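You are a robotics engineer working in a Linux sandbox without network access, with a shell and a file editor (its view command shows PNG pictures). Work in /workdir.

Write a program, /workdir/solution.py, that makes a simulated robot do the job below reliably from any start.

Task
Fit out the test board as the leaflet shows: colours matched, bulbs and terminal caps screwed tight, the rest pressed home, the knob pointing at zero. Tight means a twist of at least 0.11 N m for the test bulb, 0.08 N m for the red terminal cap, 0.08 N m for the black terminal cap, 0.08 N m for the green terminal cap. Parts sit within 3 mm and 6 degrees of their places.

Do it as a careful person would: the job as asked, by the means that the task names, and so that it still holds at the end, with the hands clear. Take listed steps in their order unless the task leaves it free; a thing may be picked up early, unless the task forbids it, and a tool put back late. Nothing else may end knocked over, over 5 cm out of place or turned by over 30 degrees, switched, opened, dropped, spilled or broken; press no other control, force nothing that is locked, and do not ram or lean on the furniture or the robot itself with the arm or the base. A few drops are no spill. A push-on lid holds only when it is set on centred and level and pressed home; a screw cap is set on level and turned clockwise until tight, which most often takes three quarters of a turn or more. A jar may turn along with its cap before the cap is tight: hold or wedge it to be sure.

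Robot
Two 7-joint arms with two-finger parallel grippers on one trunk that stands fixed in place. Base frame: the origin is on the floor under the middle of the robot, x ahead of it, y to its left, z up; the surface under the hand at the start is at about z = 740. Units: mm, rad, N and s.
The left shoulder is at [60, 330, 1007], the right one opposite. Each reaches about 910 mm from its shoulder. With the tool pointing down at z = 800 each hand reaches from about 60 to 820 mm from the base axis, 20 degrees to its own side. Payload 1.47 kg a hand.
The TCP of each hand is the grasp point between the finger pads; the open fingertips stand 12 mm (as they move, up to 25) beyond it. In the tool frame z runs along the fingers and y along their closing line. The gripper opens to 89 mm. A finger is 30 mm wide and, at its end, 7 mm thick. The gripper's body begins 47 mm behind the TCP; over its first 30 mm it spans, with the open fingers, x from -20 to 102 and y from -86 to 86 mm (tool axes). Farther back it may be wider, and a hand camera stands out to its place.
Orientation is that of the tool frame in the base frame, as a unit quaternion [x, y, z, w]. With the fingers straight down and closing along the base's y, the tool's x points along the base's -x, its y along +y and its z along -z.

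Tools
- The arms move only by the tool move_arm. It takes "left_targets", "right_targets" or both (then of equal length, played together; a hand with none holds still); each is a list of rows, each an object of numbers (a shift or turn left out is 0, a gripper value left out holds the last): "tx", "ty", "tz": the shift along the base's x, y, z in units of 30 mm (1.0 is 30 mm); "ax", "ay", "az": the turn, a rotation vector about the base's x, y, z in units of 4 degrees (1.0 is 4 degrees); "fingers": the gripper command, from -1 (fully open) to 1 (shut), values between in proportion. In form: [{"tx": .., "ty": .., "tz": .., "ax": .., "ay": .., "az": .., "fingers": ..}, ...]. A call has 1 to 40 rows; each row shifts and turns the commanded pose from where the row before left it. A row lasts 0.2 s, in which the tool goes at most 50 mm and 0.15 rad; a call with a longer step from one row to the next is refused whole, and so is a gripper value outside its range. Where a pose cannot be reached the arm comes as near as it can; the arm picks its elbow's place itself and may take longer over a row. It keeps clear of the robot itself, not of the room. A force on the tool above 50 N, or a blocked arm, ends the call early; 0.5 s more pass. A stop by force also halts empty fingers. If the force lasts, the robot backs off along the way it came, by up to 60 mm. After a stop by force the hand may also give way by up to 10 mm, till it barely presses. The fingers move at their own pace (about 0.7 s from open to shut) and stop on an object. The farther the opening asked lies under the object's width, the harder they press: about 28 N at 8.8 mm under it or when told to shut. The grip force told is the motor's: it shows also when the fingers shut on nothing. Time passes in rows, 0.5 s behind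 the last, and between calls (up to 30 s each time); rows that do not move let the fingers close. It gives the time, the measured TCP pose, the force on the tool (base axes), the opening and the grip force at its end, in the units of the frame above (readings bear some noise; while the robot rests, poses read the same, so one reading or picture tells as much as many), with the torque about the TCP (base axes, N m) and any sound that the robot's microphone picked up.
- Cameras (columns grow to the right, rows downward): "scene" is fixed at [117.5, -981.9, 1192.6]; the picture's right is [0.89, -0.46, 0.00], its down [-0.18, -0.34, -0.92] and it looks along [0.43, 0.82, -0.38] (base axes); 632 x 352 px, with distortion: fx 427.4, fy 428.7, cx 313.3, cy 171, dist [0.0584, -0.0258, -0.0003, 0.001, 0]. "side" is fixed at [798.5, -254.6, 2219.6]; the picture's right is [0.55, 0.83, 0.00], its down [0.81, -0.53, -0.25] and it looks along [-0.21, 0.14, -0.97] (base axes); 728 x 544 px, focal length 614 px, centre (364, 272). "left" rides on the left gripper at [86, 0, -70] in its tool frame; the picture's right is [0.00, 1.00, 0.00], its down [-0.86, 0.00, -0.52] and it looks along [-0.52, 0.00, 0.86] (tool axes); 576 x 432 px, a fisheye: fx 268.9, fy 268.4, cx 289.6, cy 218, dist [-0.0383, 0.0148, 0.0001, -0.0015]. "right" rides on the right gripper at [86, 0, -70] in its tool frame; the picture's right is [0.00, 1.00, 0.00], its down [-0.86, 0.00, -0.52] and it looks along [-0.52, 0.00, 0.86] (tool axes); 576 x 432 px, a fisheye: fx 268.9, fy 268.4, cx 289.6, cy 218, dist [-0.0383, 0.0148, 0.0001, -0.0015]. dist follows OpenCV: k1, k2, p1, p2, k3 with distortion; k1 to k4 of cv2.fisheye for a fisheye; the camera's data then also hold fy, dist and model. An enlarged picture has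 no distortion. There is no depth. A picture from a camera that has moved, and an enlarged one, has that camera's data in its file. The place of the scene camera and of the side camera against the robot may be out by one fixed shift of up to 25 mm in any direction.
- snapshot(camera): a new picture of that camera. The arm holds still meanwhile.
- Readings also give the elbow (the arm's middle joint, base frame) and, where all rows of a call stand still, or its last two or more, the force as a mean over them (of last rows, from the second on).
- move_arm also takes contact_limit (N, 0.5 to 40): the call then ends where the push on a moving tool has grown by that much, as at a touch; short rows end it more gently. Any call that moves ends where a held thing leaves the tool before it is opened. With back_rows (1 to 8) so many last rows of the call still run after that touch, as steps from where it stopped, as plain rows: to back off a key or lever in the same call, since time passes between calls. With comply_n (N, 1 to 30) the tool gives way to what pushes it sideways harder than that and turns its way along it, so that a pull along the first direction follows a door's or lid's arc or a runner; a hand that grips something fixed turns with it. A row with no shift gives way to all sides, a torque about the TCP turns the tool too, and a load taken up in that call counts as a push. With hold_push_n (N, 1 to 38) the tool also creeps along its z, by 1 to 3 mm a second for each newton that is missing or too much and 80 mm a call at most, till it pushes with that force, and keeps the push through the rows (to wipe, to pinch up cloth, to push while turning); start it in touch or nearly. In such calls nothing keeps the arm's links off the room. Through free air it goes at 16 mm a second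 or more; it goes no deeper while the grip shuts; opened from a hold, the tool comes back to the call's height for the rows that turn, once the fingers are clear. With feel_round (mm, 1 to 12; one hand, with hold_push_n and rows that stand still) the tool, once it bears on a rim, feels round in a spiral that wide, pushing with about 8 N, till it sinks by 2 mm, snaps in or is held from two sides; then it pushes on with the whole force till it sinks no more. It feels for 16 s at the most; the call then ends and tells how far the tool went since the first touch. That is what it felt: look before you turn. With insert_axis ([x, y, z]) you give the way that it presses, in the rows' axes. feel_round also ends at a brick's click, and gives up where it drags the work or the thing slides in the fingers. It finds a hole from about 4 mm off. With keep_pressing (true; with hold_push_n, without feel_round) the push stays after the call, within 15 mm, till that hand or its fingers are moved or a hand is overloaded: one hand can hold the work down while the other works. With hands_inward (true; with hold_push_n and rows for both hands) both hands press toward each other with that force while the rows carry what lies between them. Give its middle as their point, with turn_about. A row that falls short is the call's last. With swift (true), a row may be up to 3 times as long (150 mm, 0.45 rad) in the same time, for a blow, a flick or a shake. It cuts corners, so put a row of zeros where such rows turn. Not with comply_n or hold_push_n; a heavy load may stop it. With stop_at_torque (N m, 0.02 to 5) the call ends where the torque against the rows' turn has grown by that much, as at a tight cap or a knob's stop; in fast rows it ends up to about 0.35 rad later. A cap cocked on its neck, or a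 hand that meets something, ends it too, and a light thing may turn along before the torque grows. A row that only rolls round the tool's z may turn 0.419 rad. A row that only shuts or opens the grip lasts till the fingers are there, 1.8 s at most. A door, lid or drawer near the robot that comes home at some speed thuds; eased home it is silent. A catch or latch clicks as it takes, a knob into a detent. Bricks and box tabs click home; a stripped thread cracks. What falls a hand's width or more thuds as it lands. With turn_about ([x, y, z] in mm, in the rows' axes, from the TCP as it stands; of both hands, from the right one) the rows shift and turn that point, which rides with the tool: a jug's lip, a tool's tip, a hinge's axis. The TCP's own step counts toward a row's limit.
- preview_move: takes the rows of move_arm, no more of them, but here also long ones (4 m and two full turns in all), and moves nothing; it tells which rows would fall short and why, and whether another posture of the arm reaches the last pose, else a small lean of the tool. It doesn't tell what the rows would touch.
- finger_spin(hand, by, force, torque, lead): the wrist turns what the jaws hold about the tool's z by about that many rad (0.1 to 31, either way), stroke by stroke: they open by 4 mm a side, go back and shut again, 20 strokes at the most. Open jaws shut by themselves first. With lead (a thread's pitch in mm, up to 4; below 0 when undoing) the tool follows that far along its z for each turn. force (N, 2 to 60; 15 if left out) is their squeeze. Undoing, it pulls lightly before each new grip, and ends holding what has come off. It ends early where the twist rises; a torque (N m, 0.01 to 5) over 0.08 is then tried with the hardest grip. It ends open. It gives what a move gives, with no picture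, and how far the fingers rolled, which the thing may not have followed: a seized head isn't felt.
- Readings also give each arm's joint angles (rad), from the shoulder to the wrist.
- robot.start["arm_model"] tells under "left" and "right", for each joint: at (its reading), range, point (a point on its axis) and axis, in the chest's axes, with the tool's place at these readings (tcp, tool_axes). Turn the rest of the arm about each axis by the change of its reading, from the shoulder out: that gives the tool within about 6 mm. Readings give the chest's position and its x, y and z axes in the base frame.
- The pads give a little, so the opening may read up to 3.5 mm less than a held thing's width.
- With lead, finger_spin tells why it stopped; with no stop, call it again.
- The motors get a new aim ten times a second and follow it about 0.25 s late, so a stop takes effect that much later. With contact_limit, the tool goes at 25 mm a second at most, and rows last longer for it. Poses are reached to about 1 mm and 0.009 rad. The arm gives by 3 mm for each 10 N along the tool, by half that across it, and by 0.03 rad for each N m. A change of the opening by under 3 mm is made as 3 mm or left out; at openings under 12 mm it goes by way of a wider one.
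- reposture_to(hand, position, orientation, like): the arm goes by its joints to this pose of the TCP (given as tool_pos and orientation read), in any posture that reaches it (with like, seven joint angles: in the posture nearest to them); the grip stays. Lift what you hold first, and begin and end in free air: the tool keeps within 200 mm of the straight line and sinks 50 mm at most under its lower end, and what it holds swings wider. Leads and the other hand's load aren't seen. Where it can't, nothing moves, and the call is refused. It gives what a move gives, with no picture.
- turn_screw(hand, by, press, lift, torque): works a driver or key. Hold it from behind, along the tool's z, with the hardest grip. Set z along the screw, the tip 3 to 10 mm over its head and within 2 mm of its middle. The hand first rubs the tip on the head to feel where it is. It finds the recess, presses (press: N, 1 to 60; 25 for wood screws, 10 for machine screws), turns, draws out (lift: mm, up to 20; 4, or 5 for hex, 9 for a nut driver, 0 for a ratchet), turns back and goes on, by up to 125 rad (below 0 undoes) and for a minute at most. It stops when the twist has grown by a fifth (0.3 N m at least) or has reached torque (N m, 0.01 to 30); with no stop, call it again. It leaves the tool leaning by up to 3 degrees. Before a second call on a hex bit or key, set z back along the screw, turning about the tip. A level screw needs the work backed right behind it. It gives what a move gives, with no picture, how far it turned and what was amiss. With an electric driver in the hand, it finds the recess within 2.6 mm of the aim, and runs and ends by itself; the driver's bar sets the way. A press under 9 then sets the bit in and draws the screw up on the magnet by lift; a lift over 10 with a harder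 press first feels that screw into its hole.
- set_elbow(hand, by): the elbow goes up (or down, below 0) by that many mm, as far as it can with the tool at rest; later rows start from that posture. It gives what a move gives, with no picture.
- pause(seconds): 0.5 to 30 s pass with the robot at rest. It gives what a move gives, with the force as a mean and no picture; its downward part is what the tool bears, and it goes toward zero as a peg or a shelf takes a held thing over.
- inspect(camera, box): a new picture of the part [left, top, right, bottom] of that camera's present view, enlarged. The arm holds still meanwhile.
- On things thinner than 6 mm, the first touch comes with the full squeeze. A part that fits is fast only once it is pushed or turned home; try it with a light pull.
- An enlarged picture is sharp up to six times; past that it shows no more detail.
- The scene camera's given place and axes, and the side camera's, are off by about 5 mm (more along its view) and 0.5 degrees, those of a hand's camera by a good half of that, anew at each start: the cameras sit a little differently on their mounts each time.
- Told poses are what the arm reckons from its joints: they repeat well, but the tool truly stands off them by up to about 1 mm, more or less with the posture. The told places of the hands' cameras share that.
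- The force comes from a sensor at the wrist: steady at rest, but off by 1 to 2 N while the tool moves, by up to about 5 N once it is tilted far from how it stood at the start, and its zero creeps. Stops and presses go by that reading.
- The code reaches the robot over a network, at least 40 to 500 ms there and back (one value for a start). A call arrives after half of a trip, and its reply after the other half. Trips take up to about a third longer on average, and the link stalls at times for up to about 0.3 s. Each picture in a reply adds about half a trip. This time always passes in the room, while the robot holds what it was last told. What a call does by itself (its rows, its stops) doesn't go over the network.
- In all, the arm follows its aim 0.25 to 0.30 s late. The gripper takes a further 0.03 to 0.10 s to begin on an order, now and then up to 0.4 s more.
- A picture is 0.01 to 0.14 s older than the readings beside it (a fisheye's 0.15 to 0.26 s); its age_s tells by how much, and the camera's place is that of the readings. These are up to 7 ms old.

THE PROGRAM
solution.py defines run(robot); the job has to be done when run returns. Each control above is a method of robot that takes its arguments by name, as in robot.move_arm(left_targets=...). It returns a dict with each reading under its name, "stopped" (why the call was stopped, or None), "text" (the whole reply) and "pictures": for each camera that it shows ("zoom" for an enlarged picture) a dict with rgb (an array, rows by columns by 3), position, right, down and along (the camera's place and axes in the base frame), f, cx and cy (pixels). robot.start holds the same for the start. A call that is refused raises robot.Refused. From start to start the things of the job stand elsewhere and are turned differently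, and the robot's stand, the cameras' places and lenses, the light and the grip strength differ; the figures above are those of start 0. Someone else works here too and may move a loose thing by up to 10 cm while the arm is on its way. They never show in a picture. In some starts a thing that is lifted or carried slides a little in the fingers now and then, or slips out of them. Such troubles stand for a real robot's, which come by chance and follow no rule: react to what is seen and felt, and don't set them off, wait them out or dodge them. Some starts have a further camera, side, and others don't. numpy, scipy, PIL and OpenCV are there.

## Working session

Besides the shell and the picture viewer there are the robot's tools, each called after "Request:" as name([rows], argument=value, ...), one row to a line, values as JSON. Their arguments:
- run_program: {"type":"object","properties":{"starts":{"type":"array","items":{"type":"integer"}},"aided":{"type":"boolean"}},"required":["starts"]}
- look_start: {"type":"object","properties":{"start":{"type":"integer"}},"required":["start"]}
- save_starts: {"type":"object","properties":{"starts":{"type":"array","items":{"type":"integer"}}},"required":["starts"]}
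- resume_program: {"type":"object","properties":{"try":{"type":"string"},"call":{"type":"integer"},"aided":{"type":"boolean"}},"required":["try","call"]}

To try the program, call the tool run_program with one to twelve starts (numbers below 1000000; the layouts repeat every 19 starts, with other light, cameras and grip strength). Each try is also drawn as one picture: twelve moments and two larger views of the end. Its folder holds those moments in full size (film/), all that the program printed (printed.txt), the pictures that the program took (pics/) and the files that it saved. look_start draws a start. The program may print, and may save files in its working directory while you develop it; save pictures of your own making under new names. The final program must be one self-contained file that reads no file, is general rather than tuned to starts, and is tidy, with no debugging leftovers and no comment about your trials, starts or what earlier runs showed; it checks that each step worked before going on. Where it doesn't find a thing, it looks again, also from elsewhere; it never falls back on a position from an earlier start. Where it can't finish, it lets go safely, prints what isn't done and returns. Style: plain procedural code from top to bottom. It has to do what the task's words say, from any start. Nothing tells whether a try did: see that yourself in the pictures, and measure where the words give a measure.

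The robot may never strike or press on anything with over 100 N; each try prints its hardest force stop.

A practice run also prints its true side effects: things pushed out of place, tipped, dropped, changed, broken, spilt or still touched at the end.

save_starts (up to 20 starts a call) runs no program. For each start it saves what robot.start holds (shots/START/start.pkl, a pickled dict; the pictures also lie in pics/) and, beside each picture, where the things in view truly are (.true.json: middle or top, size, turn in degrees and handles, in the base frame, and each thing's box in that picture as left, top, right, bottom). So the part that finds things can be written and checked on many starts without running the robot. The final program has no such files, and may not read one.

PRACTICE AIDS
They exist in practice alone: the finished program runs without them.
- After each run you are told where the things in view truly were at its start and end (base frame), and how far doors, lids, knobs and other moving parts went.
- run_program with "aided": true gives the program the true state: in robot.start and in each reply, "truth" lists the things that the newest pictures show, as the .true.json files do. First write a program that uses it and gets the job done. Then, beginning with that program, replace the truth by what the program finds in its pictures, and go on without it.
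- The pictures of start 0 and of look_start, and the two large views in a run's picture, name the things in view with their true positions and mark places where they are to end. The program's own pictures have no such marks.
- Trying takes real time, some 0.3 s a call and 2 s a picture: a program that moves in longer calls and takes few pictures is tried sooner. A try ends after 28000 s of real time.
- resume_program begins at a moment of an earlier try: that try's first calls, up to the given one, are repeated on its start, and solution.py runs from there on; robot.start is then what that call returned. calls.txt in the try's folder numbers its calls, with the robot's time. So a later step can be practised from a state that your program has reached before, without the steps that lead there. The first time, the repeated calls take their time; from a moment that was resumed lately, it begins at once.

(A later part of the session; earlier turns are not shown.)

View /workdir/pics/a.png

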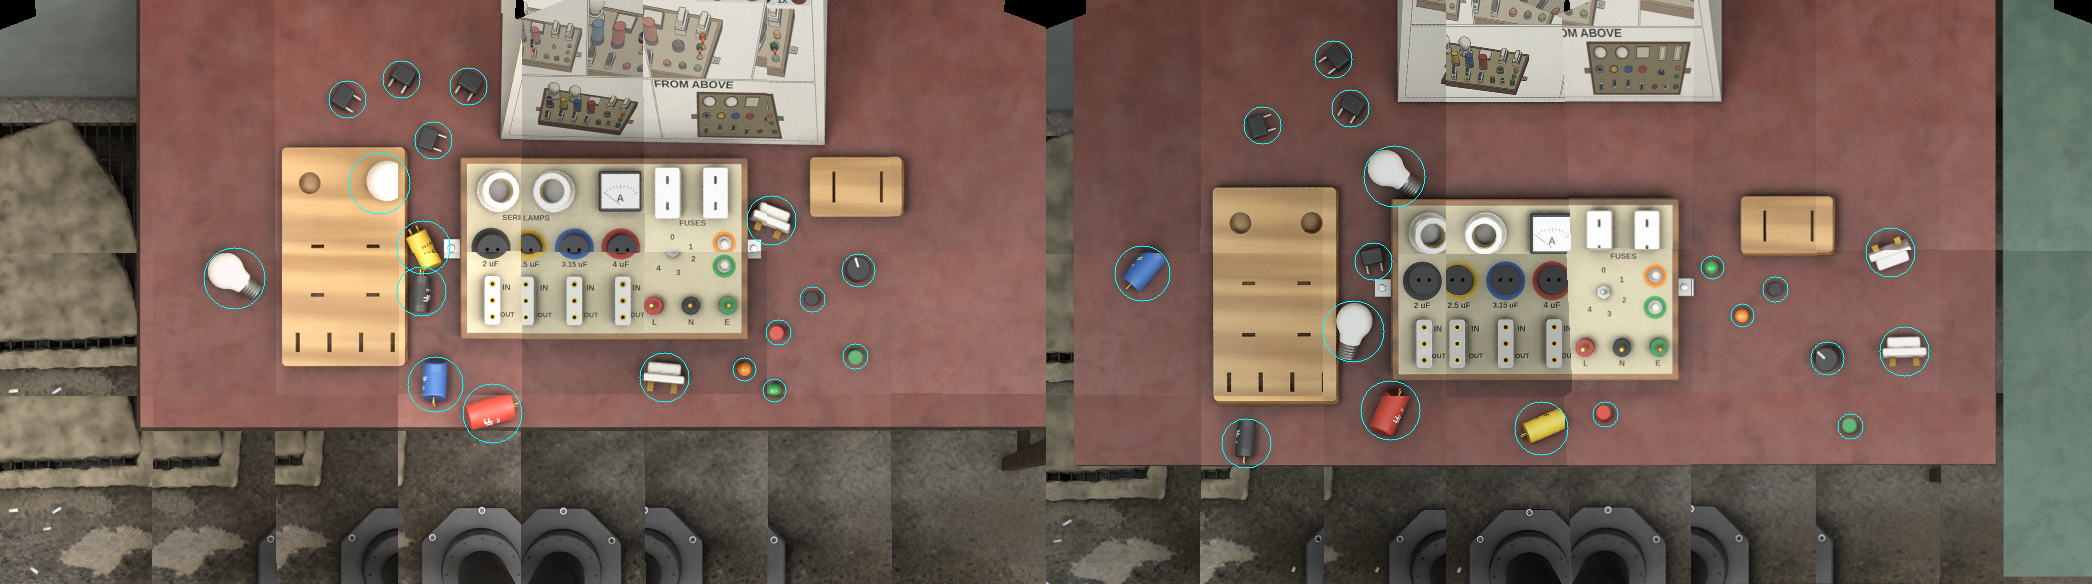

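```bash
cd /workdir && wc -l dev/src/*.py
```

```text
  168 dev/src/a_base.py
  167 dev/src/b_shapes.py
  260 dev/src/c_motion.py
   94 dev/src/d_views.py
  233 dev/src/e_scene.py
  145 dev/src/f_fit.py
  184 dev/src/g_find.py
  227 dev/src/h_plan.py
  422 dev/src/i_work.py
 1900 total
```

```bash
cd /workdir && cat dev/src/a_base.py dev/src/b_shapes.py
```

```text
"""Fits out the test board: fuses, bulbs, capacitors, links, knob, lenses, terminal caps.

The hand cameras survey the table and are trued up on the holes of the board. A part that stands
upright is taken from above. A part that lies is picked up by one hand and passed to the other,
which takes it along its axis. What is out of reach for that is first laid down somewhere better.
Lengths are in mm, poses are 4 x 4 matrices in the base frame.
"""
import re
from functools import lru_cache
from itertools import islice, product
from types import SimpleNamespace

import cv2
import numpy as np
from scipy.optimize import least_squares, linear_sum_assignment
from scipy.spatial import ConvexHull
from scipy.spatial.distance import cdist
from scipy.spatial.transform import Rotation

HANDS = ("left", "right")
OTHER = {"left": "right", "right": "left"}
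SIDE = {"left": 1, "right": -1}
X, Y, Z = np.eye(3)
OPEN = 89.0

world = SimpleNamespace()  # the robot, its last readings and all that is known of the table


class Setback(Exception):
    """A step did not work out; its part has to be looked for and tried again."""


# ---------------------------------------------------------------- poses

def unit(v):
    v = np.asarray(v, float)
    return v / np.maximum(np.linalg.norm(v, axis=-1, keepdims=True), 1e-9)


def heading(degrees):
    return np.array([np.cos(np.radians(degrees)), np.sin(np.radians(degrees)), 0.0])


def pose(rotation=np.eye(3), position=(0, 0, 0)):
    result = np.eye(4)
    result[:3, :3], result[:3, 3] = rotation, position
    return result


def shift(vector):
    return pose(position=vector)


def turn(axis, degrees):
    return pose(Rotation.from_rotvec(np.radians(degrees) * np.asarray(axis, float)).as_matrix())


def frame(x, z, position=(0, 0, 0)):
    """The pose with this z axis whose x axis is nearest to the given one."""
    z = unit(z)
    y = unit(np.cross(z, x))
    return pose(np.column_stack([np.cross(y, z), y, z]), position)


def inverse(a):
    return pose(a[:3, :3].T, -a[:3, :3].T @ a[:3, 3])


def apply(a, points):
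    return np.asarray(points, float) @ a[:3, :3].T + a[:3, 3]


def twist(a, b):
    """The rotation vector that turns pose a into pose b."""
    return Rotation.from_matrix(b[:3, :3] @ a[:3, :3].T).as_rotvec()


def apart(a, b):
    """Distance in mm and angle in degrees between two poses."""
    return np.linalg.norm(a[:3, 3] - b[:3, 3]), np.degrees(np.linalg.norm(twist(a, b)))


def close(a, b, distance, degrees):
    return bool(np.less(apart(a, b), (distance, degrees)).all())


# ---------------------------------------------------------------- the arms

SHOULDER = {"left": np.array([60.0, 330, 1007]), "right": np.array([60.0, -330, 1007])}
UPPER_ARM = np.array([52.5, 0, 293])
FOREARM = np.array([-77.5, 0, 342.5])
WRIST = np.array([-76.0, 0, 247])
JOINT_RANGE = np.array([[-2.95, 2.95], [-1.92, 1.95], [-2.95, 2.95], [0.2, 2.9],
                        [-2.95, 2.95], [-1.55, 3.0], [-2.95, 2.95]])
FLANGE_TO_TOOL = np.diag([-1.0, -1, 1])


def rotations(axis, angles):
    angles = np.asarray(angles, float)
    result = np.zeros(angles.shape + (3, 3))
    i, j = (axis + 1) % 3, (axis + 2) % 3
    result[..., axis, axis] = 1
    result[..., i, i] = result[..., j, j] = np.cos(angles)
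    result[..., j, i], result[..., i, j] = np.sin(angles), -np.sin(angles)
    return result


def elbow_and_wrist(hand, q):
    sign = -SIDE[hand]
    upper = rotations(2, sign * q[..., 0]) @ rotations(1, q[..., 1]) @ rotations(2, sign * q[..., 2])
    elbow = SHOULDER[hand] + upper @ UPPER_ARM
    return elbow, elbow + upper @ rotations(1, q[..., 3]) @ FOREARM


def tool_at(hand, q):
    links = [rotations(1, angle) if k % 2 else rotations(2, -SIDE[hand] * angle) for k, angle in enumerate(q)]
    link6 = np.linalg.multi_dot(links[:6])
    return pose(link6 @ links[6] @ FLANGE_TO_TOOL, elbow_and_wrist(hand, q)[1] + link6 @ WRIST)


def wrap(angle):
    return (angle + np.pi) % (2 * np.pi) - np.pi


def postures(hand, goal):
    """All joint angles that reach a tool pose, sampled along the last joint."""
    sign = -SIDE[hand]
    q7 = np.arange(-2.8, 2.8, 0.025)
    link6 = goal[:3, :3] @ FLANGE_TO_TOOL @ rotations(2, -sign * q7)
    reach = goal[:3, 3] - link6 @ WRIST - SHOULDER[hand]
    upper, fore = np.linalg.norm(UPPER_ARM), np.linalg.norm(FOREARM)
    cosine = ((reach ** 2).sum(1) - upper ** 2 - fore ** 2) / (2 * upper * fore)
    q4 = np.arccos(np.clip(cosine, -1, 1)) + np.arctan2(*UPPER_ARM[::2]) - np.arctan2(*FOREARM[::2])
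    in4 = rotations(1, -q4) @ UPPER_ARM + FOREARM
    in6 = np.einsum("nji,nj->ni", link6, reach)
    sine = -in6[:, 1] / in4[:, 0]
    possible = (np.abs(cosine) < 0.98) & (np.abs(sine) < 1)
    q7, q4, in4, in6, sine, link6 = (a[possible] for a in (q7, q4, in4, in6, sine, link6))
    found = []
    for q5 in (np.arcsin(sine), wrap(np.pi - np.arcsin(sine))):
        q6 = wrap(np.arctan2(in4[:, 0] * np.cos(q5), in4[:, 2]) - np.arctan2(in6[:, 0], in6[:, 2]))
        link3 = link6 @ rotations(1, -q6) @ rotations(2, -q5) @ rotations(1, -q4)
        for way in (1, -1):
            q1 = np.arctan2(way * link3[:, 1, 2], way * link3[:, 0, 2])
            q2 = way * np.arccos(np.clip(link3[:, 2, 2], -1, 1))
            q3 = np.arctan2(way * link3[:, 2, 1], -way * link3[:, 2, 0])
            found.append(np.column_stack([sign * q1, q2, sign * q3, q4, sign * q5, q6, q7]))
    q = np.vstack(found)
    return q[((q > JOINT_RANGE[:, 0]) & (q < JOINT_RANGE[:, 1])).all(1)]


def strain(q):
    """How awkward a posture is: twisted links, a wound-up or straight wrist, a stretched arm."""
    return (0.6 * q[..., 2] ** 2 + 0.3 * q[..., 4] ** 2 + 4 * np.maximum(np.abs(q[..., 6]) - 2.3, 0) ** 2
            + 3 * np.maximum(0.9 - q[..., 3], 0) ** 2)


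def posture(hand, goal, near=None):
    """The easiest joint angles, with the elbow up, that reach a tool pose; None if there are none."""
    if np.linalg.norm(apply(goal, -WRIST[2] * Z) - SHOULDER[hand]) > 725:
        return None
    q = postures(hand, goal)
    if near is not None:
        q = q[np.abs(q[:, 6] - near[6]) < 1.5]
    if not len(q):
        return None
    cost = strain(q) - elbow_and_wrist(hand, q)[0][:, 2] / 150
    return q[cost.argmin()] if strain(q[cost.argmin()]) < 2.2 else None


# ---------------------------------------------------------------- shapes, made of convex solids

def solid(points, colour=None):
    """The convex hull of the points, with its planes and its edges and the two faces at each."""
    points = np.asarray(points, float)
    hull = ConvexHull(points)
    ends, faces = [], []
    for face, (corners, neighbours) in enumerate(zip(hull.simplices, hull.neighbors)):
        for k, neighbour in enumerate(neighbours):
            normals = hull.equations[[face, neighbour], :3]
            if face < neighbour and normals[0] @ normals[1] < 0.9999:
                ends.append(points[np.delete(corners, k)])
                faces.append(normals)
    return SimpleNamespace(points=points[hull.vertices], planes=np.unique(hull.equations.round(4), axis=0),
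                           triangles=points[hull.simplices], ends=np.array(ends), faces=np.array(faces),
                           colour=colour)


def box(x, y, z):
    return np.array(list(product(x, y, z)), float)


def lathe(profile, y=0.0, sides=24):
    """Points of a round body about an axis along z; the profile lists radius and height."""
    return np.array([r * heading(360 * k / sides) + [0, y, z] for r, z in profile for k in range(sides)])


def surface(solids, spacing):
    """Points all over the solids, about that far apart."""
    points = []
    for a, b, c in np.vstack([s.triangles for s in solids]):
        count = int(max(np.linalg.norm(b - a), np.linalg.norm(c - a), np.linalg.norm(c - b)) / spacing) + 2
        i, j = np.triu_indices(count)
        points.append(a + np.outer(i, b - c) / (count - 1) + np.outer(j, c - a) / (count - 1))
    points = np.vstack(points)
    return points[np.unique((points / spacing).round(), axis=0, return_index=True)[1]]


def tip(width):
    """How far the fingertips stand beyond the TCP at this opening."""
    return np.sqrt(55 ** 2 - (width / 2 - 9) ** 2) - 29.9


@lru_cache(None)
def finger_solids(width):
    inner, end = width / 2, tip(width)
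    knuckle, level = 50 + 0.41 * width, -32 - 0.41 * width
    link = [(inner + 2, end - 40), (inner + 18, end - 42), (knuckle, level), (knuckle, level - 18), (15, -70)]
    finger = [box((-15, 15), (inner, inner + 7.5), (end - 40, end)),
              box((-8, 8), (inner + 7, inner + 13), (end - 42, end - 10)),
              np.array([(x, y, z) for x in (-13, 13) for y, z in link])]
    return [solid(points * [1, side, 1]) for points in finger for side in (1, -1)]


PALM = [solid(np.vstack([box((-21, 30), (-53, 53), (-47, -75)), lathe([(42, -120), (42, -160)], sides=8)])),
        solid(box((-57, -28), (-14, 14), (-78, -122))),
        solid(np.vstack([box((70, 112), (-17, 17), (-64, -100)), box((30, 40), (-17, 17), (-110, -150))]))]

PALM_POINTS = surface(PALM, 8.0)


@lru_cache(None)
def pad_points(width):
    return surface(finger_solids(width)[:4], 2.5)


@lru_cache(None)
def hand_points(width):
    """The hand's surface in the tool frame: dense at the fingers, sparser behind them."""
    return np.vstack([pad_points(width), surface(finger_solids(width)[4:], 6.0), PALM_POINTS])


def edge_samples(solids):
    """Points about a millimetre apart on all edges, with direction, the faces beside them and their solid."""
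    rows = []
    for number, body in enumerate(solids):
        for (a, b), faces in zip(body.ends, body.faces):
            length = np.linalg.norm(b - a)
            count = max(round(length), 1)
            rows += [np.r_[a + (b - a) * (k + 0.5) / count, unit(b - a), faces.ravel(), length / count, number]
                     for k in range(count)]
    rows = np.array(rows)
    return SimpleNamespace(points=rows[:, :3], along=rows[:, 3:6], faces=rows[:, 6:12].reshape(-1, 2, 3),
                           length=rows[:, 12], solid=rows[:, 13].astype(int))


# ---------------------------------------------------------------- the parts and the board
# A part's z runs up its axis from the face that meets its seat; its pins lie along its y.

def make_kind(name, family, solids, shank, hold, rim, waists, lying=90):
    """Heights on the axis: a hand that passes the part on keeps under shank, one that sets it in comes down to
    hold, one that only moves it takes a waist. At rim above its seat it may first meet it."""
    corners = np.vstack([s.points for s in solids])
    low, high = corners.min(0), corners.max(0)
    return SimpleNamespace(name=name, family=family, solids=solids, colour=solids[0].colour, corners=corners,
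                           points=surface(solids, 1.8), edges=edge_samples(solids), lying=lying,
                           shank=shank, hold=hold, rim=rim, waists=waists, round=family not in ("fuse", "link"),
                           small=high[2] < 20, bottom=low[2], top=high[2], middle=(low + high) / 2,
                           radius=np.linalg.norm(corners - (low + high) / 2, axis=1).max())


def pins(radius, length, spacing, colour):
    profile = [(0.45 * radius, -length), (radius, radius - length), (radius, 1)]
    return [solid(lathe(profile, y, 10), colour) for y in (-spacing, spacing)]


def arc(centre, radius, height, first=0, step=14):
    """The profile of a dome about a point on the axis, from that many degrees above its widest part."""
    return [(radius * np.cos(a), centre + height * np.sin(a)) for a in np.radians(np.arange(first, 90.1, step))]


def slab(x, y, z, rounding):
    """A box about the z axis with rounded edges."""
    core = box((rounding - x, x - rounding), (rounding - y, y - rounding), (z[0] + rounding, z[1] - rounding))
    ball = lathe(arc(0, rounding, rounding, -90, 30), sides=12)
    return np.unique((core[:, None] + ball).reshape(-1, 3).round(6), axis=0)


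FUSE = make_kind("fuse", "fuse",
                 [solid(slab(12, 27, (0, 9), 1.8), "white"), solid(slab(7, 21, (6, 24), 3), "white")]
                 + [solid(box((-0.75, 0.75), (y - 4, y + 4), (-12, 1)), "brass") for y in (-15, 15)],
                 shank=9, hold=11, rim=12, waists=[4.5], lying=108)
BULB = make_kind("bulb", "bulb",
                 [solid(lathe(arc(51.8, 22.7, 22.9, -42) + [(12.5, 28)]), "white"),
                  solid(lathe([(13, 23), (14, 31)]), "white"), solid(lathe([(4, 0), (13, 4.5), (13, 24)]), "metal")],
                 shank=22, hold=44, rim=21, waists=[52, 10], lying=79)
LINK = make_kind("link", "link", [solid(slab(6, 14.5, (0, 22), 3), "black")] + pins(2, 12, 9.5, "metal"),
                 shank=9, hold=4, rim=12, waists=[11, 6, 16])
CAPACITORS = [make_kind(colour + " capacitor", "capacitor",
                        [solid(lathe([(r - 0.5, 0), (r, 0.8), (r, top - 1.2), (r - 1.2, top)]), colour)]
                        + pins(1.5, 9, 6, "brass"), shank=top - 26, hold=top - 24, rim=9, waists=[top / 2, 9, top - 9])
              for colour, r, top in (("black", 12.5, 46), ("yellow", 13.5, 50), ("blue", 15, 52), ("red", 16, 56))]
KNOB = make_kind("knob", "knob", [solid(lathe([(16, 0), (16, 17.2), (13.8, 18.8)]), "black")],
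                 shank=7, hold=4, rim=10.5, waists=[9])
LENSES = [make_kind(colour + " lens", "lens", [solid(lathe([(8.5, 0)] + arc(11.2, 8.5, 5)), colour)],
                    shank=3, hold=2.5, rim=8.3, waists=[5]) for colour in ("orange", "green")]
CAPS = [make_kind(colour + " terminal cap", "cap", [solid(lathe([(9.4, 0), (9.4, 17), (8.6, 18)]), colour)],
                  shank=7, hold=5, rim=11.5, waists=[9]) for colour in ("red", "black", "green")]
KINDS = [FUSE, BULB, *CAPACITORS, LINK, KNOB, *LENSES, *CAPS]

# The board's frame lies in the middle of its face, x away from the robot.
BOARD_HEIGHT = 32.0
COLUMNS = (148, 92, 36, -20)
LINK_HOLES = {"OUT": -77.5, "IN": -58.5}

# The leaflet's steps in their order: the kind of part and its pose on the board.
STEPS = ([(FUSE, shift([72, y, 18]) @ turn(Z, 90)) for y in (-90, -145)]
         + [(BULB, shift([74, y, 6.5])) for y in (140, 60)]
         + [(kind, shift([6, y, 14.1])) for kind, y in zip(CAPACITORS, COLUMNS)]
         + [(LINK, shift([LINK_HOLES[way], y, 16.4]) @ turn(Z, 90)) for way, y in zip(("OUT", "IN", "IN", "OUT"), COLUMNS)]
         + [(KNOB, shift([-8, -94, 4.5]))]
         + [(kind, shift([x, -156, 3])) for kind, x in zip(LENSES, (12, -26))]
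         + [(kind, shift([-74, y, 10])) for kind, y in zip(CAPS, (-72, -116, -160))])

HOLES = np.array([(x, y, 16.45) for x in (-49, -68, -87) for y in COLUMNS]
                 + [(6, y + side, 14.15) for side in (-6, 6) for y in COLUMNS])

BOARD_BODIES = ([box((-114, 114), (-184, 184), (-BOARD_HEIGHT, 0)), box((50, 98), (-44, 4), (0, 12))]
                + [box((-11, 11), (183 * side, 207 * side), (-BOARD_HEIGHT, -26)) for side in (-1, 1)]
                + [box((-96, -40), (y - 9, y + 9), (0, 16)) for y in COLUMNS]
                + [box((42, 102), (y - 15, y + 15), (0, 18)) for y in (-90, -145)]
                + [lathe([(radius, 0), (radius, height)], y) + x * X for x, y, radius, height in
                   [(6, y, 17, 14) for y in COLUMNS] + [(74, y, 22, 27.5) for y in (140, 60)]
                   + [(-8, -94, 4, 15), (12, -156, 6, 11.5), (-26, -156, 6, 11.5)]
                   + [(-74, y, r, h) for y in (-72, -116, -160) for r, h in ((11, 10), (3, 21.5))]])
```

```bash
cd /workdir && cat dev/src/c_motion.py dev/src/d_views.py
```

```text
# ---------------------------------------------------------------- keeping clear of things

CELL = 2.0
MAP_CORNER = np.array([0.0, -900])
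MAP_SHAPE = (620, 900)
ROOMY = 12  # clearance for travelling
ARM_RADIUS = 70


def cells(points):
    index = ((np.asarray(points)[..., :2] - MAP_CORNER) / CELL).round().astype(int)
    return np.clip(index[..., 0], 0, MAP_SHAPE[0] - 1), np.clip(index[..., 1], 0, MAP_SHAPE[1] - 1)


def redraw(without=()):
    """Renews the map of heights from the fixtures and from the parts that are not in a hand."""
    heights = world.fixtures.copy()
    for part in world.parts:
        if part.pose is not None and not any(part is other for other in without):
            points = apply(part.pose, part.kind.points)
            np.maximum.at(heights, cells(points), points[:, 2])
    world.heights = {0: heights}


def heights(margin):
    """The map of heights with every thing grown by a margin; fingers may graze the bare table."""
    if margin not in world.heights:
        size = 2 * int(margin / CELL) + 1
        kernel = cv2.getStructuringElement(cv2.MORPH_ELLIPSE if margin <= ROOMY else cv2.MORPH_RECT, (size, size))
        grown = cv2.dilate(world.heights[0], kernel)
        world.heights[margin] = grown + margin * ((grown > world.table + 0.5) | (margin >= ROOMY))
    return world.heights[margin]


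def free(points, margin):
    return (points[:, 2] > heights(margin)[cells(points)]).all()


def outline(hand, width=None):
    """Points of a hand and of what it holds, in the tool frame."""
    points = hand_points(round(max(opening(hand), 0) if width is None else width))
    part = world.held[hand]
    return points if part is None else np.vstack([points, apply(part.grip[hand], part.kind.points[::4])])


def arm_points(hand, place, q):
    """Points along the middle of an arm, from its foot to its flange."""
    joints = [SHOULDER[hand] - 260 * Z, SHOULDER[hand], *elbow_and_wrist(hand, q), apply(place, -190 * Z)]
    return np.vstack([np.linspace(a, b, 6) for a, b in zip(joints, joints[1:])])


def fits(hand, place, q, points, margin):
    """Whether hand and arm keep off the table's things and off the arm's own foot."""
    arm, hand_in_base = arm_points(hand, place, q), apply(place, points)
    return (free(hand_in_base, margin) and free(arm[12:], ARM_RADIUS)
            and cdist(hand_in_base[::12], arm[:12]).min() > ARM_RADIUS + 25)


def gap_between_arms(first, second):
    """Each of the two is given as the points of its hand and the points along its arm."""
    return min(cdist(first[0], second[0]).min(), cdist(first[0], second[1]).min() - ARM_RADIUS,
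               cdist(first[1], second[0]).min() - ARM_RADIUS, cdist(first[1], second[1]).min() - 2 * ARM_RADIUS)


def limb(hand, place, q, points):
    return apply(place, points[::12]), arm_points(hand, place, q)


# ---------------------------------------------------------------- moving

def call(name, **arguments):
    reply = getattr(world.robot, name)(**arguments)
    if "left_tool_pos" in reply:
        world.readings = reply
    for line in re.findall(r"heard:(.*)", reply["text"]):
        world.sounds += re.findall(r"[a-z]+", line)
    record(name, arguments, reply)  #DBG
    return reply


def tool(hand):
    return pose(Rotation.from_quat(world.readings[hand + "_orientation"]).as_matrix(),
                world.readings[hand + "_tool_pos"])


def joints(hand):
    return np.array(world.readings[hand + "_joint angles"])


def opening(hand):
    return world.readings[hand + "_width"]


def finger_command(width):
    return float(np.clip(1 - 2 * width / OPEN, -1, 1))


def set_fingers(hand, width):
    call("move_arm", **{hand + "_targets": [{"fingers": finger_command(width)}]})
    return opening(hand)


def between(start, goal, step):
    """Poses on the straight way to a goal, no more than a step or a row's turn apart."""
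    distance, angle = apart(start, goal)
    swing = twist(start, goal)
    return [pose(Rotation.from_rotvec(t * swing).as_matrix() @ start[:3, :3], (1 - t) * start[:3, 3] + t * goal[:3, 3])
            for t in np.linspace(0, 1, int(max(distance / step, angle / 7)) + 2)[1:]]


def follow(hand, way, **options):
    """Moves through the poses and lets the arm settle. Returns why it was stopped, or None."""
    rows = [dict(zip(("tx", "ty", "tz", "ax", "ay", "az"),
                     np.r_[(b[:3, 3] - a[:3, 3]) / 30, np.degrees(twist(a, b)) / 4].tolist()))
            for a, b in zip([tool(hand)] + way, way)] + [{}, {}]
    for first in range(0, len(rows), 40):
        stopped = call("move_arm", **{hand + "_targets": rows[first:first + 40]}, **options)["stopped"]
        if stopped:
            return stopped
    return None


def straight(hand, goal, step=30.0):
    return follow(hand, between(tool(hand), goal, step))


def approach(hand, goal, along, limit=5, slowly=5):
    """Goes to a pose along a direction, the last millimetres slowly, and stops at a touch.

    Returns how far short of the pose it is.
    """
    distance = (goal - tool(hand))[:3, 3] @ along
    lined_up, near = (shift(-back * along) @ goal for back in (max(distance - 15, slowly), slowly))
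    way = between(tool(hand), lined_up, 5) + between(lined_up, near, 5) + between(near, goal, 1.3)
    follow(hand, way, contact_limit=limit)
    return (goal - tool(hand))[:3, 3] @ along


def swing(hand, goal, q):
    """Moves by the joints to a pose. Returns why it was stopped or refused, or None."""
    log("swing", hand, goal[:3, 3], "dq", q - joints(hand))  #DBG
    try:
        return call("reposture_to", hand=hand, position=goal[:3, 3].tolist(), like=q.tolist(),
                    orientation=Rotation.from_matrix(goal[:3, :3]).as_quat().tolist())["stopped"]
    except world.robot.Refused as refusal:
        log("refused", refusal)  #DBG
        return str(refusal)


def passable(hand, way, margin):
    """Whether a hand can pass through these poses and postures while the other holds still.

    With no margin given, only the other arm is in question, as on the way straight up.
    """
    points, other = outline(hand), OTHER[hand]
    still = limb(other, tool(other), joints(other), outline(other))
    least_gap = min(35, gap_between_arms(limb(hand, tool(hand), joints(hand), points), still) - 3)
    return (all(margin is None or fits(hand, place, q, points, margin) for place, q in way)
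            and all(gap_between_arms(limb(hand, place, q, points), still) > least_gap for place, q in way))


def can_slide(hand, start, goal, margin):
    """Whether the straight way is clear; start and goal are a pose and its posture each."""
    way = between(start[0], goal[0], 15)
    return passable(hand, list(zip(way, np.linspace(start[1], goal[1], len(way) + 1)[1:])), margin)


def can_swing(hand, start, goal):
    """Whether the even move of all joints is clear, and keeps so near the line that the arm will take it."""
    count = int((np.abs(goal[1] - start[1]) * [700, 700, 700, 600, 300, 300, 130]).max() / 20) + 3
    way = [(tool_at(hand, q), q) for q in np.linspace(start[1], goal[1], count)]
    track = np.array([place[:3, 3] for place, _ in way])
    return (np.linalg.norm(track - np.linspace(track[0], track[-1], count), axis=1).max() < 160
            and track[:, 2].min() > track[[0, -1], 2].min() - 30 and passable(hand, way, ROOMY))


def raised(hand, stop, level):
    """A pose and its posture lifted to a level, and drawn toward the shoulder if the arm needs that."""
    place, q = stop
    inward = unit((SHOULDER[hand] - place[:3, 3]) * [1, 1, 0])
    for back in (0, 30, 70, 120) if level > place[2, 3] + 5 else ():
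        lifted = shift((level - place[2, 3]) * Z + back * inward) @ place
        lifted_q = posture(hand, lifted, q)
        if lifted_q is not None:
            return lifted, lifted_q
    return stop


def halfway(hand, start, goal):
    """The pose and posture midway on the line between two others, or None."""
    q = (start[1] + goal[1]) / 2
    place = pose(tool_at(hand, q)[:3, :3], (start[0][:3, 3] + goal[0][:3, 3]) / 2)
    q = posture(hand, place, q)
    return None if q is None else (place, q)


def next_leg(hand, goal):
    """The first leg of a clear way to a goal: the pose, and the posture if it is to go by the joints.

    Short ways go straight. Others go up, across by the joints, perhaps by way of a further stop, and down.
    """
    here, ideal = (tool(hand), joints(hand)), posture(hand, tool(hand), joints(hand))
    end = goal, posture(hand, goal, here[1])
    short = (end[1] is not None and apart(here[0], goal)[1] < 30 and np.linalg.norm((goal - here[0])[:2, 3]) < 260
             and can_slide(hand, here, end, ROOMY if np.linalg.norm((goal - here[0])[:2, 3]) > 40 else 2))
    if short and (ideal is None or np.abs(ideal - here[1]).max() < 0.7 or not free(apply(here[0], outline(hand)), 40)):
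        return goal, None
    end = goal, posture(hand, goal)
    for detour, rise in product(range(4), (0, 150, 200, 250, 300)) if end[1] is not None else ():
        up, over = (raised(hand, stop, world.table + rise) for stop in (here, end))
        stops = [[], [halfway(hand, up, over)], [rest_stop(hand)], [rest_stop(hand, 0)]][detour] + [over]
        if (stops[0] is not None and all(can_swing(hand, a, b) for a, b in zip([up] + stops, stops))
                and can_slide(hand, over, end, 2) and can_slide(hand, here, up, None)):
            return stops[0] if up is here else (up[0], None)
    return (goal, None) if short else None


def travel(hand, goal, width=None):
    """Takes a hand through free air to a goal, with the other hand out of the way if need be."""
    if width is not None and abs(opening(hand) - width) > 2:
        set_fingers(hand, width)
    misses = 0
    for _ in range(8):
        leg = next_leg(hand, goal)
        if leg is None and world.held[OTHER[hand]] is None and not resting(OTHER[hand]) and goal is not REST[hand]:
            rest(OTHER[hand])
            leg = next_leg(hand, goal)
        if leg is None:
            raise Setback("there is no clear way for the " + hand + " hand")
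        if straight(hand, leg[0]) if leg[1] is None else swing(hand, *leg):
            raise Setback("the " + hand + " hand was stopped on its way")
        if close(tool(hand), goal, 3, 1.5):
            return
        misses += not close(tool(hand), leg[0], 3, 1.5)
        if misses > 1:
            break
    raise Setback("the " + hand + " hand did not get there")


def beside_shoulder(hand, bearing):
    outward = heading(SIDE[hand] * bearing)
    return frame(outward, -Z, SHOULDER[hand] + 370 * outward)


REST = {hand: beside_shoulder(hand, 35) for hand in HANDS}


def rest_stop(hand, bearing=35):
    return beside_shoulder(hand, bearing), posture(hand, beside_shoulder(hand, bearing))


def resting(hand):
    return apart(tool(hand), REST[hand])[0] < 20


def rest(hand):
    if not resting(hand):
        travel(hand, REST[hand])


# ---------------------------------------------------------------- pictures

def camera_pose(picture):
    return frame(picture["right"], picture["along"], picture["position"])


def photo(hand, target, radius):
    """An enlarged picture from a hand's camera of what lies within a radius round a point."""
    lens = world.robot.start["pictures"][hand]
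    x, y, z = apply(inverse(tool(hand) @ world.mount[hand] @ world.mount_error[hand]), target)
    off_axis = np.arctan2(np.hypot(x, y), z)
    middle = [lens["cx"], lens["cy"]] + lens["f"] * off_axis * (1 + lens["dist"][0] * off_axis ** 2) * unit([x, y])
    half = np.clip(lens["f"] * np.arctan2(radius, np.linalg.norm([x, y, z])), 40, 150)
    middle = np.clip(middle, half, np.array(lens["rgb"].shape[1::-1]) - half)
    picture = call("inspect", camera=hand, box=[int(v) for v in np.r_[middle - half, middle + half]])["pictures"]["zoom"]
    view = SimpleNamespace(hand=hand, rgb=picture["rgb"], f=picture["f"], told=camera_pose(picture),
                           centre=np.array([picture["cx"], picture["cy"]]),
                           hands={h: (tool(h), max(round(opening(h)), 0)) for h in HANDS})
    record_view(view)  #DBG
    return view


def eye(view):
    return view.told @ world.mount_error[view.hand]


def project(view, points):
    local = apply(inverse(eye(view)), points)
    return view.f * local[..., :2] / np.maximum(local[..., 2:], 1.0) + view.centre


def onto_level(view, pixels, level):
    """Where the rays of pixels meet a level plane."""
    camera, flat = eye(view), (np.asarray(pixels, float) - view.centre) / view.f
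    rays = np.concatenate([flat, np.ones(flat.shape[:-1] + (1,))], -1) @ camera[:3, :3].T
    return camera[:3, 3] + rays * (level - camera[2, 3]) / rays[..., 2:]


def viewpoint(hand, target, direction, distance, outward, pitch):
    """The tool pose whose camera looks at a target along a direction, pitched off the tool's z."""
    place = frame(outward, direction) @ turn(Y, pitch)
    return shift(target - distance * unit(direction) - apply(place, world.mount[hand][:3, 3])) @ place


def look(target, radius, distance, direction=-Z, hands=HANDS, yaw=0):
    """Moves a camera to look at a point, as nearly along the direction as it can, and takes a picture."""
    choices = []
    for hand, tilt, side, spin, pitch in product(hands, (0, 14, 28, 42), range(0, 360, 45), (0, -50, 50), (14, 26, 2)):
        if tilt or not side:
            along = -Z * np.cos(np.radians(tilt)) + heading(side) * np.sin(np.radians(tilt))
            outward = apply(turn(Z, yaw + spin), target - SHOULDER[hand]) * [1, 1, 0]
            cost = (np.degrees(np.arccos(np.clip(along @ unit(direction), -1, 1))) + abs(spin) / 4 + abs(pitch - 14) / 4
                    + np.linalg.norm(target - tool(hand)[:3, 3]) / 100)
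            choices.append((cost, hand, along, outward, pitch))
    tried = 0
    for _, hand, along, outward, pitch in sorted(choices, key=lambda choice: choice[0]):
        place = viewpoint(hand, target, along, distance, outward, pitch)
        q = posture(hand, place)
        if q is not None and fits(hand, place, q, outline(hand, OPEN), ROOMY) and tried < 4:
            tried += 1
            try:
                travel(hand, place, OPEN)
                return photo(hand, target, radius)
            except Setback:
                log("look failed", target)  #DBG
    return None


def survey():
    """Pictures of the whole table from above, each place from two sides."""
    views = []
    for hand in HANDS:
        rest(OTHER[hand])
        for column, y in enumerate((80, 240, 400, 560)):
            for x in (320, 550, 780)[::1 if column % 2 == 0 else -1]:
                views.append(look(np.array([x, SIDE[hand] * y, world.table]), 180, 370, hands=[hand]))
    return [view for view in views if view is not None]


def begin(robot):
    """What is known before anything has been looked at: whatever stands far off may be tall."""
    world.robot, world.readings, world.sounds = robot, robot.start, []
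    world.steps, world.parts, world.held = list(STEPS), [], dict.fromkeys(HANDS)
    world.to_look_at, world.failed_grasps, world.not_done = [], [], []
    world.mount = {h: inverse(tool(h)) @ camera_pose(robot.start["pictures"][h]) for h in HANDS}
    world.mount_error = {h: np.eye(4) for h in HANDS}
    world.cast = dict.fromkeys(HANDS, (0.0, 0.0))
    world.table = 740.0
    x = MAP_CORNER[0] + CELL * np.arange(MAP_SHAPE[0])
    profile = np.interp(x, [560, 720, 860, 862], [100, 280, 280, 900])
    world.fixtures = np.tile(world.table + profile[:, None], (1, MAP_SHAPE[1])).astype(np.float32)
    redraw()
```

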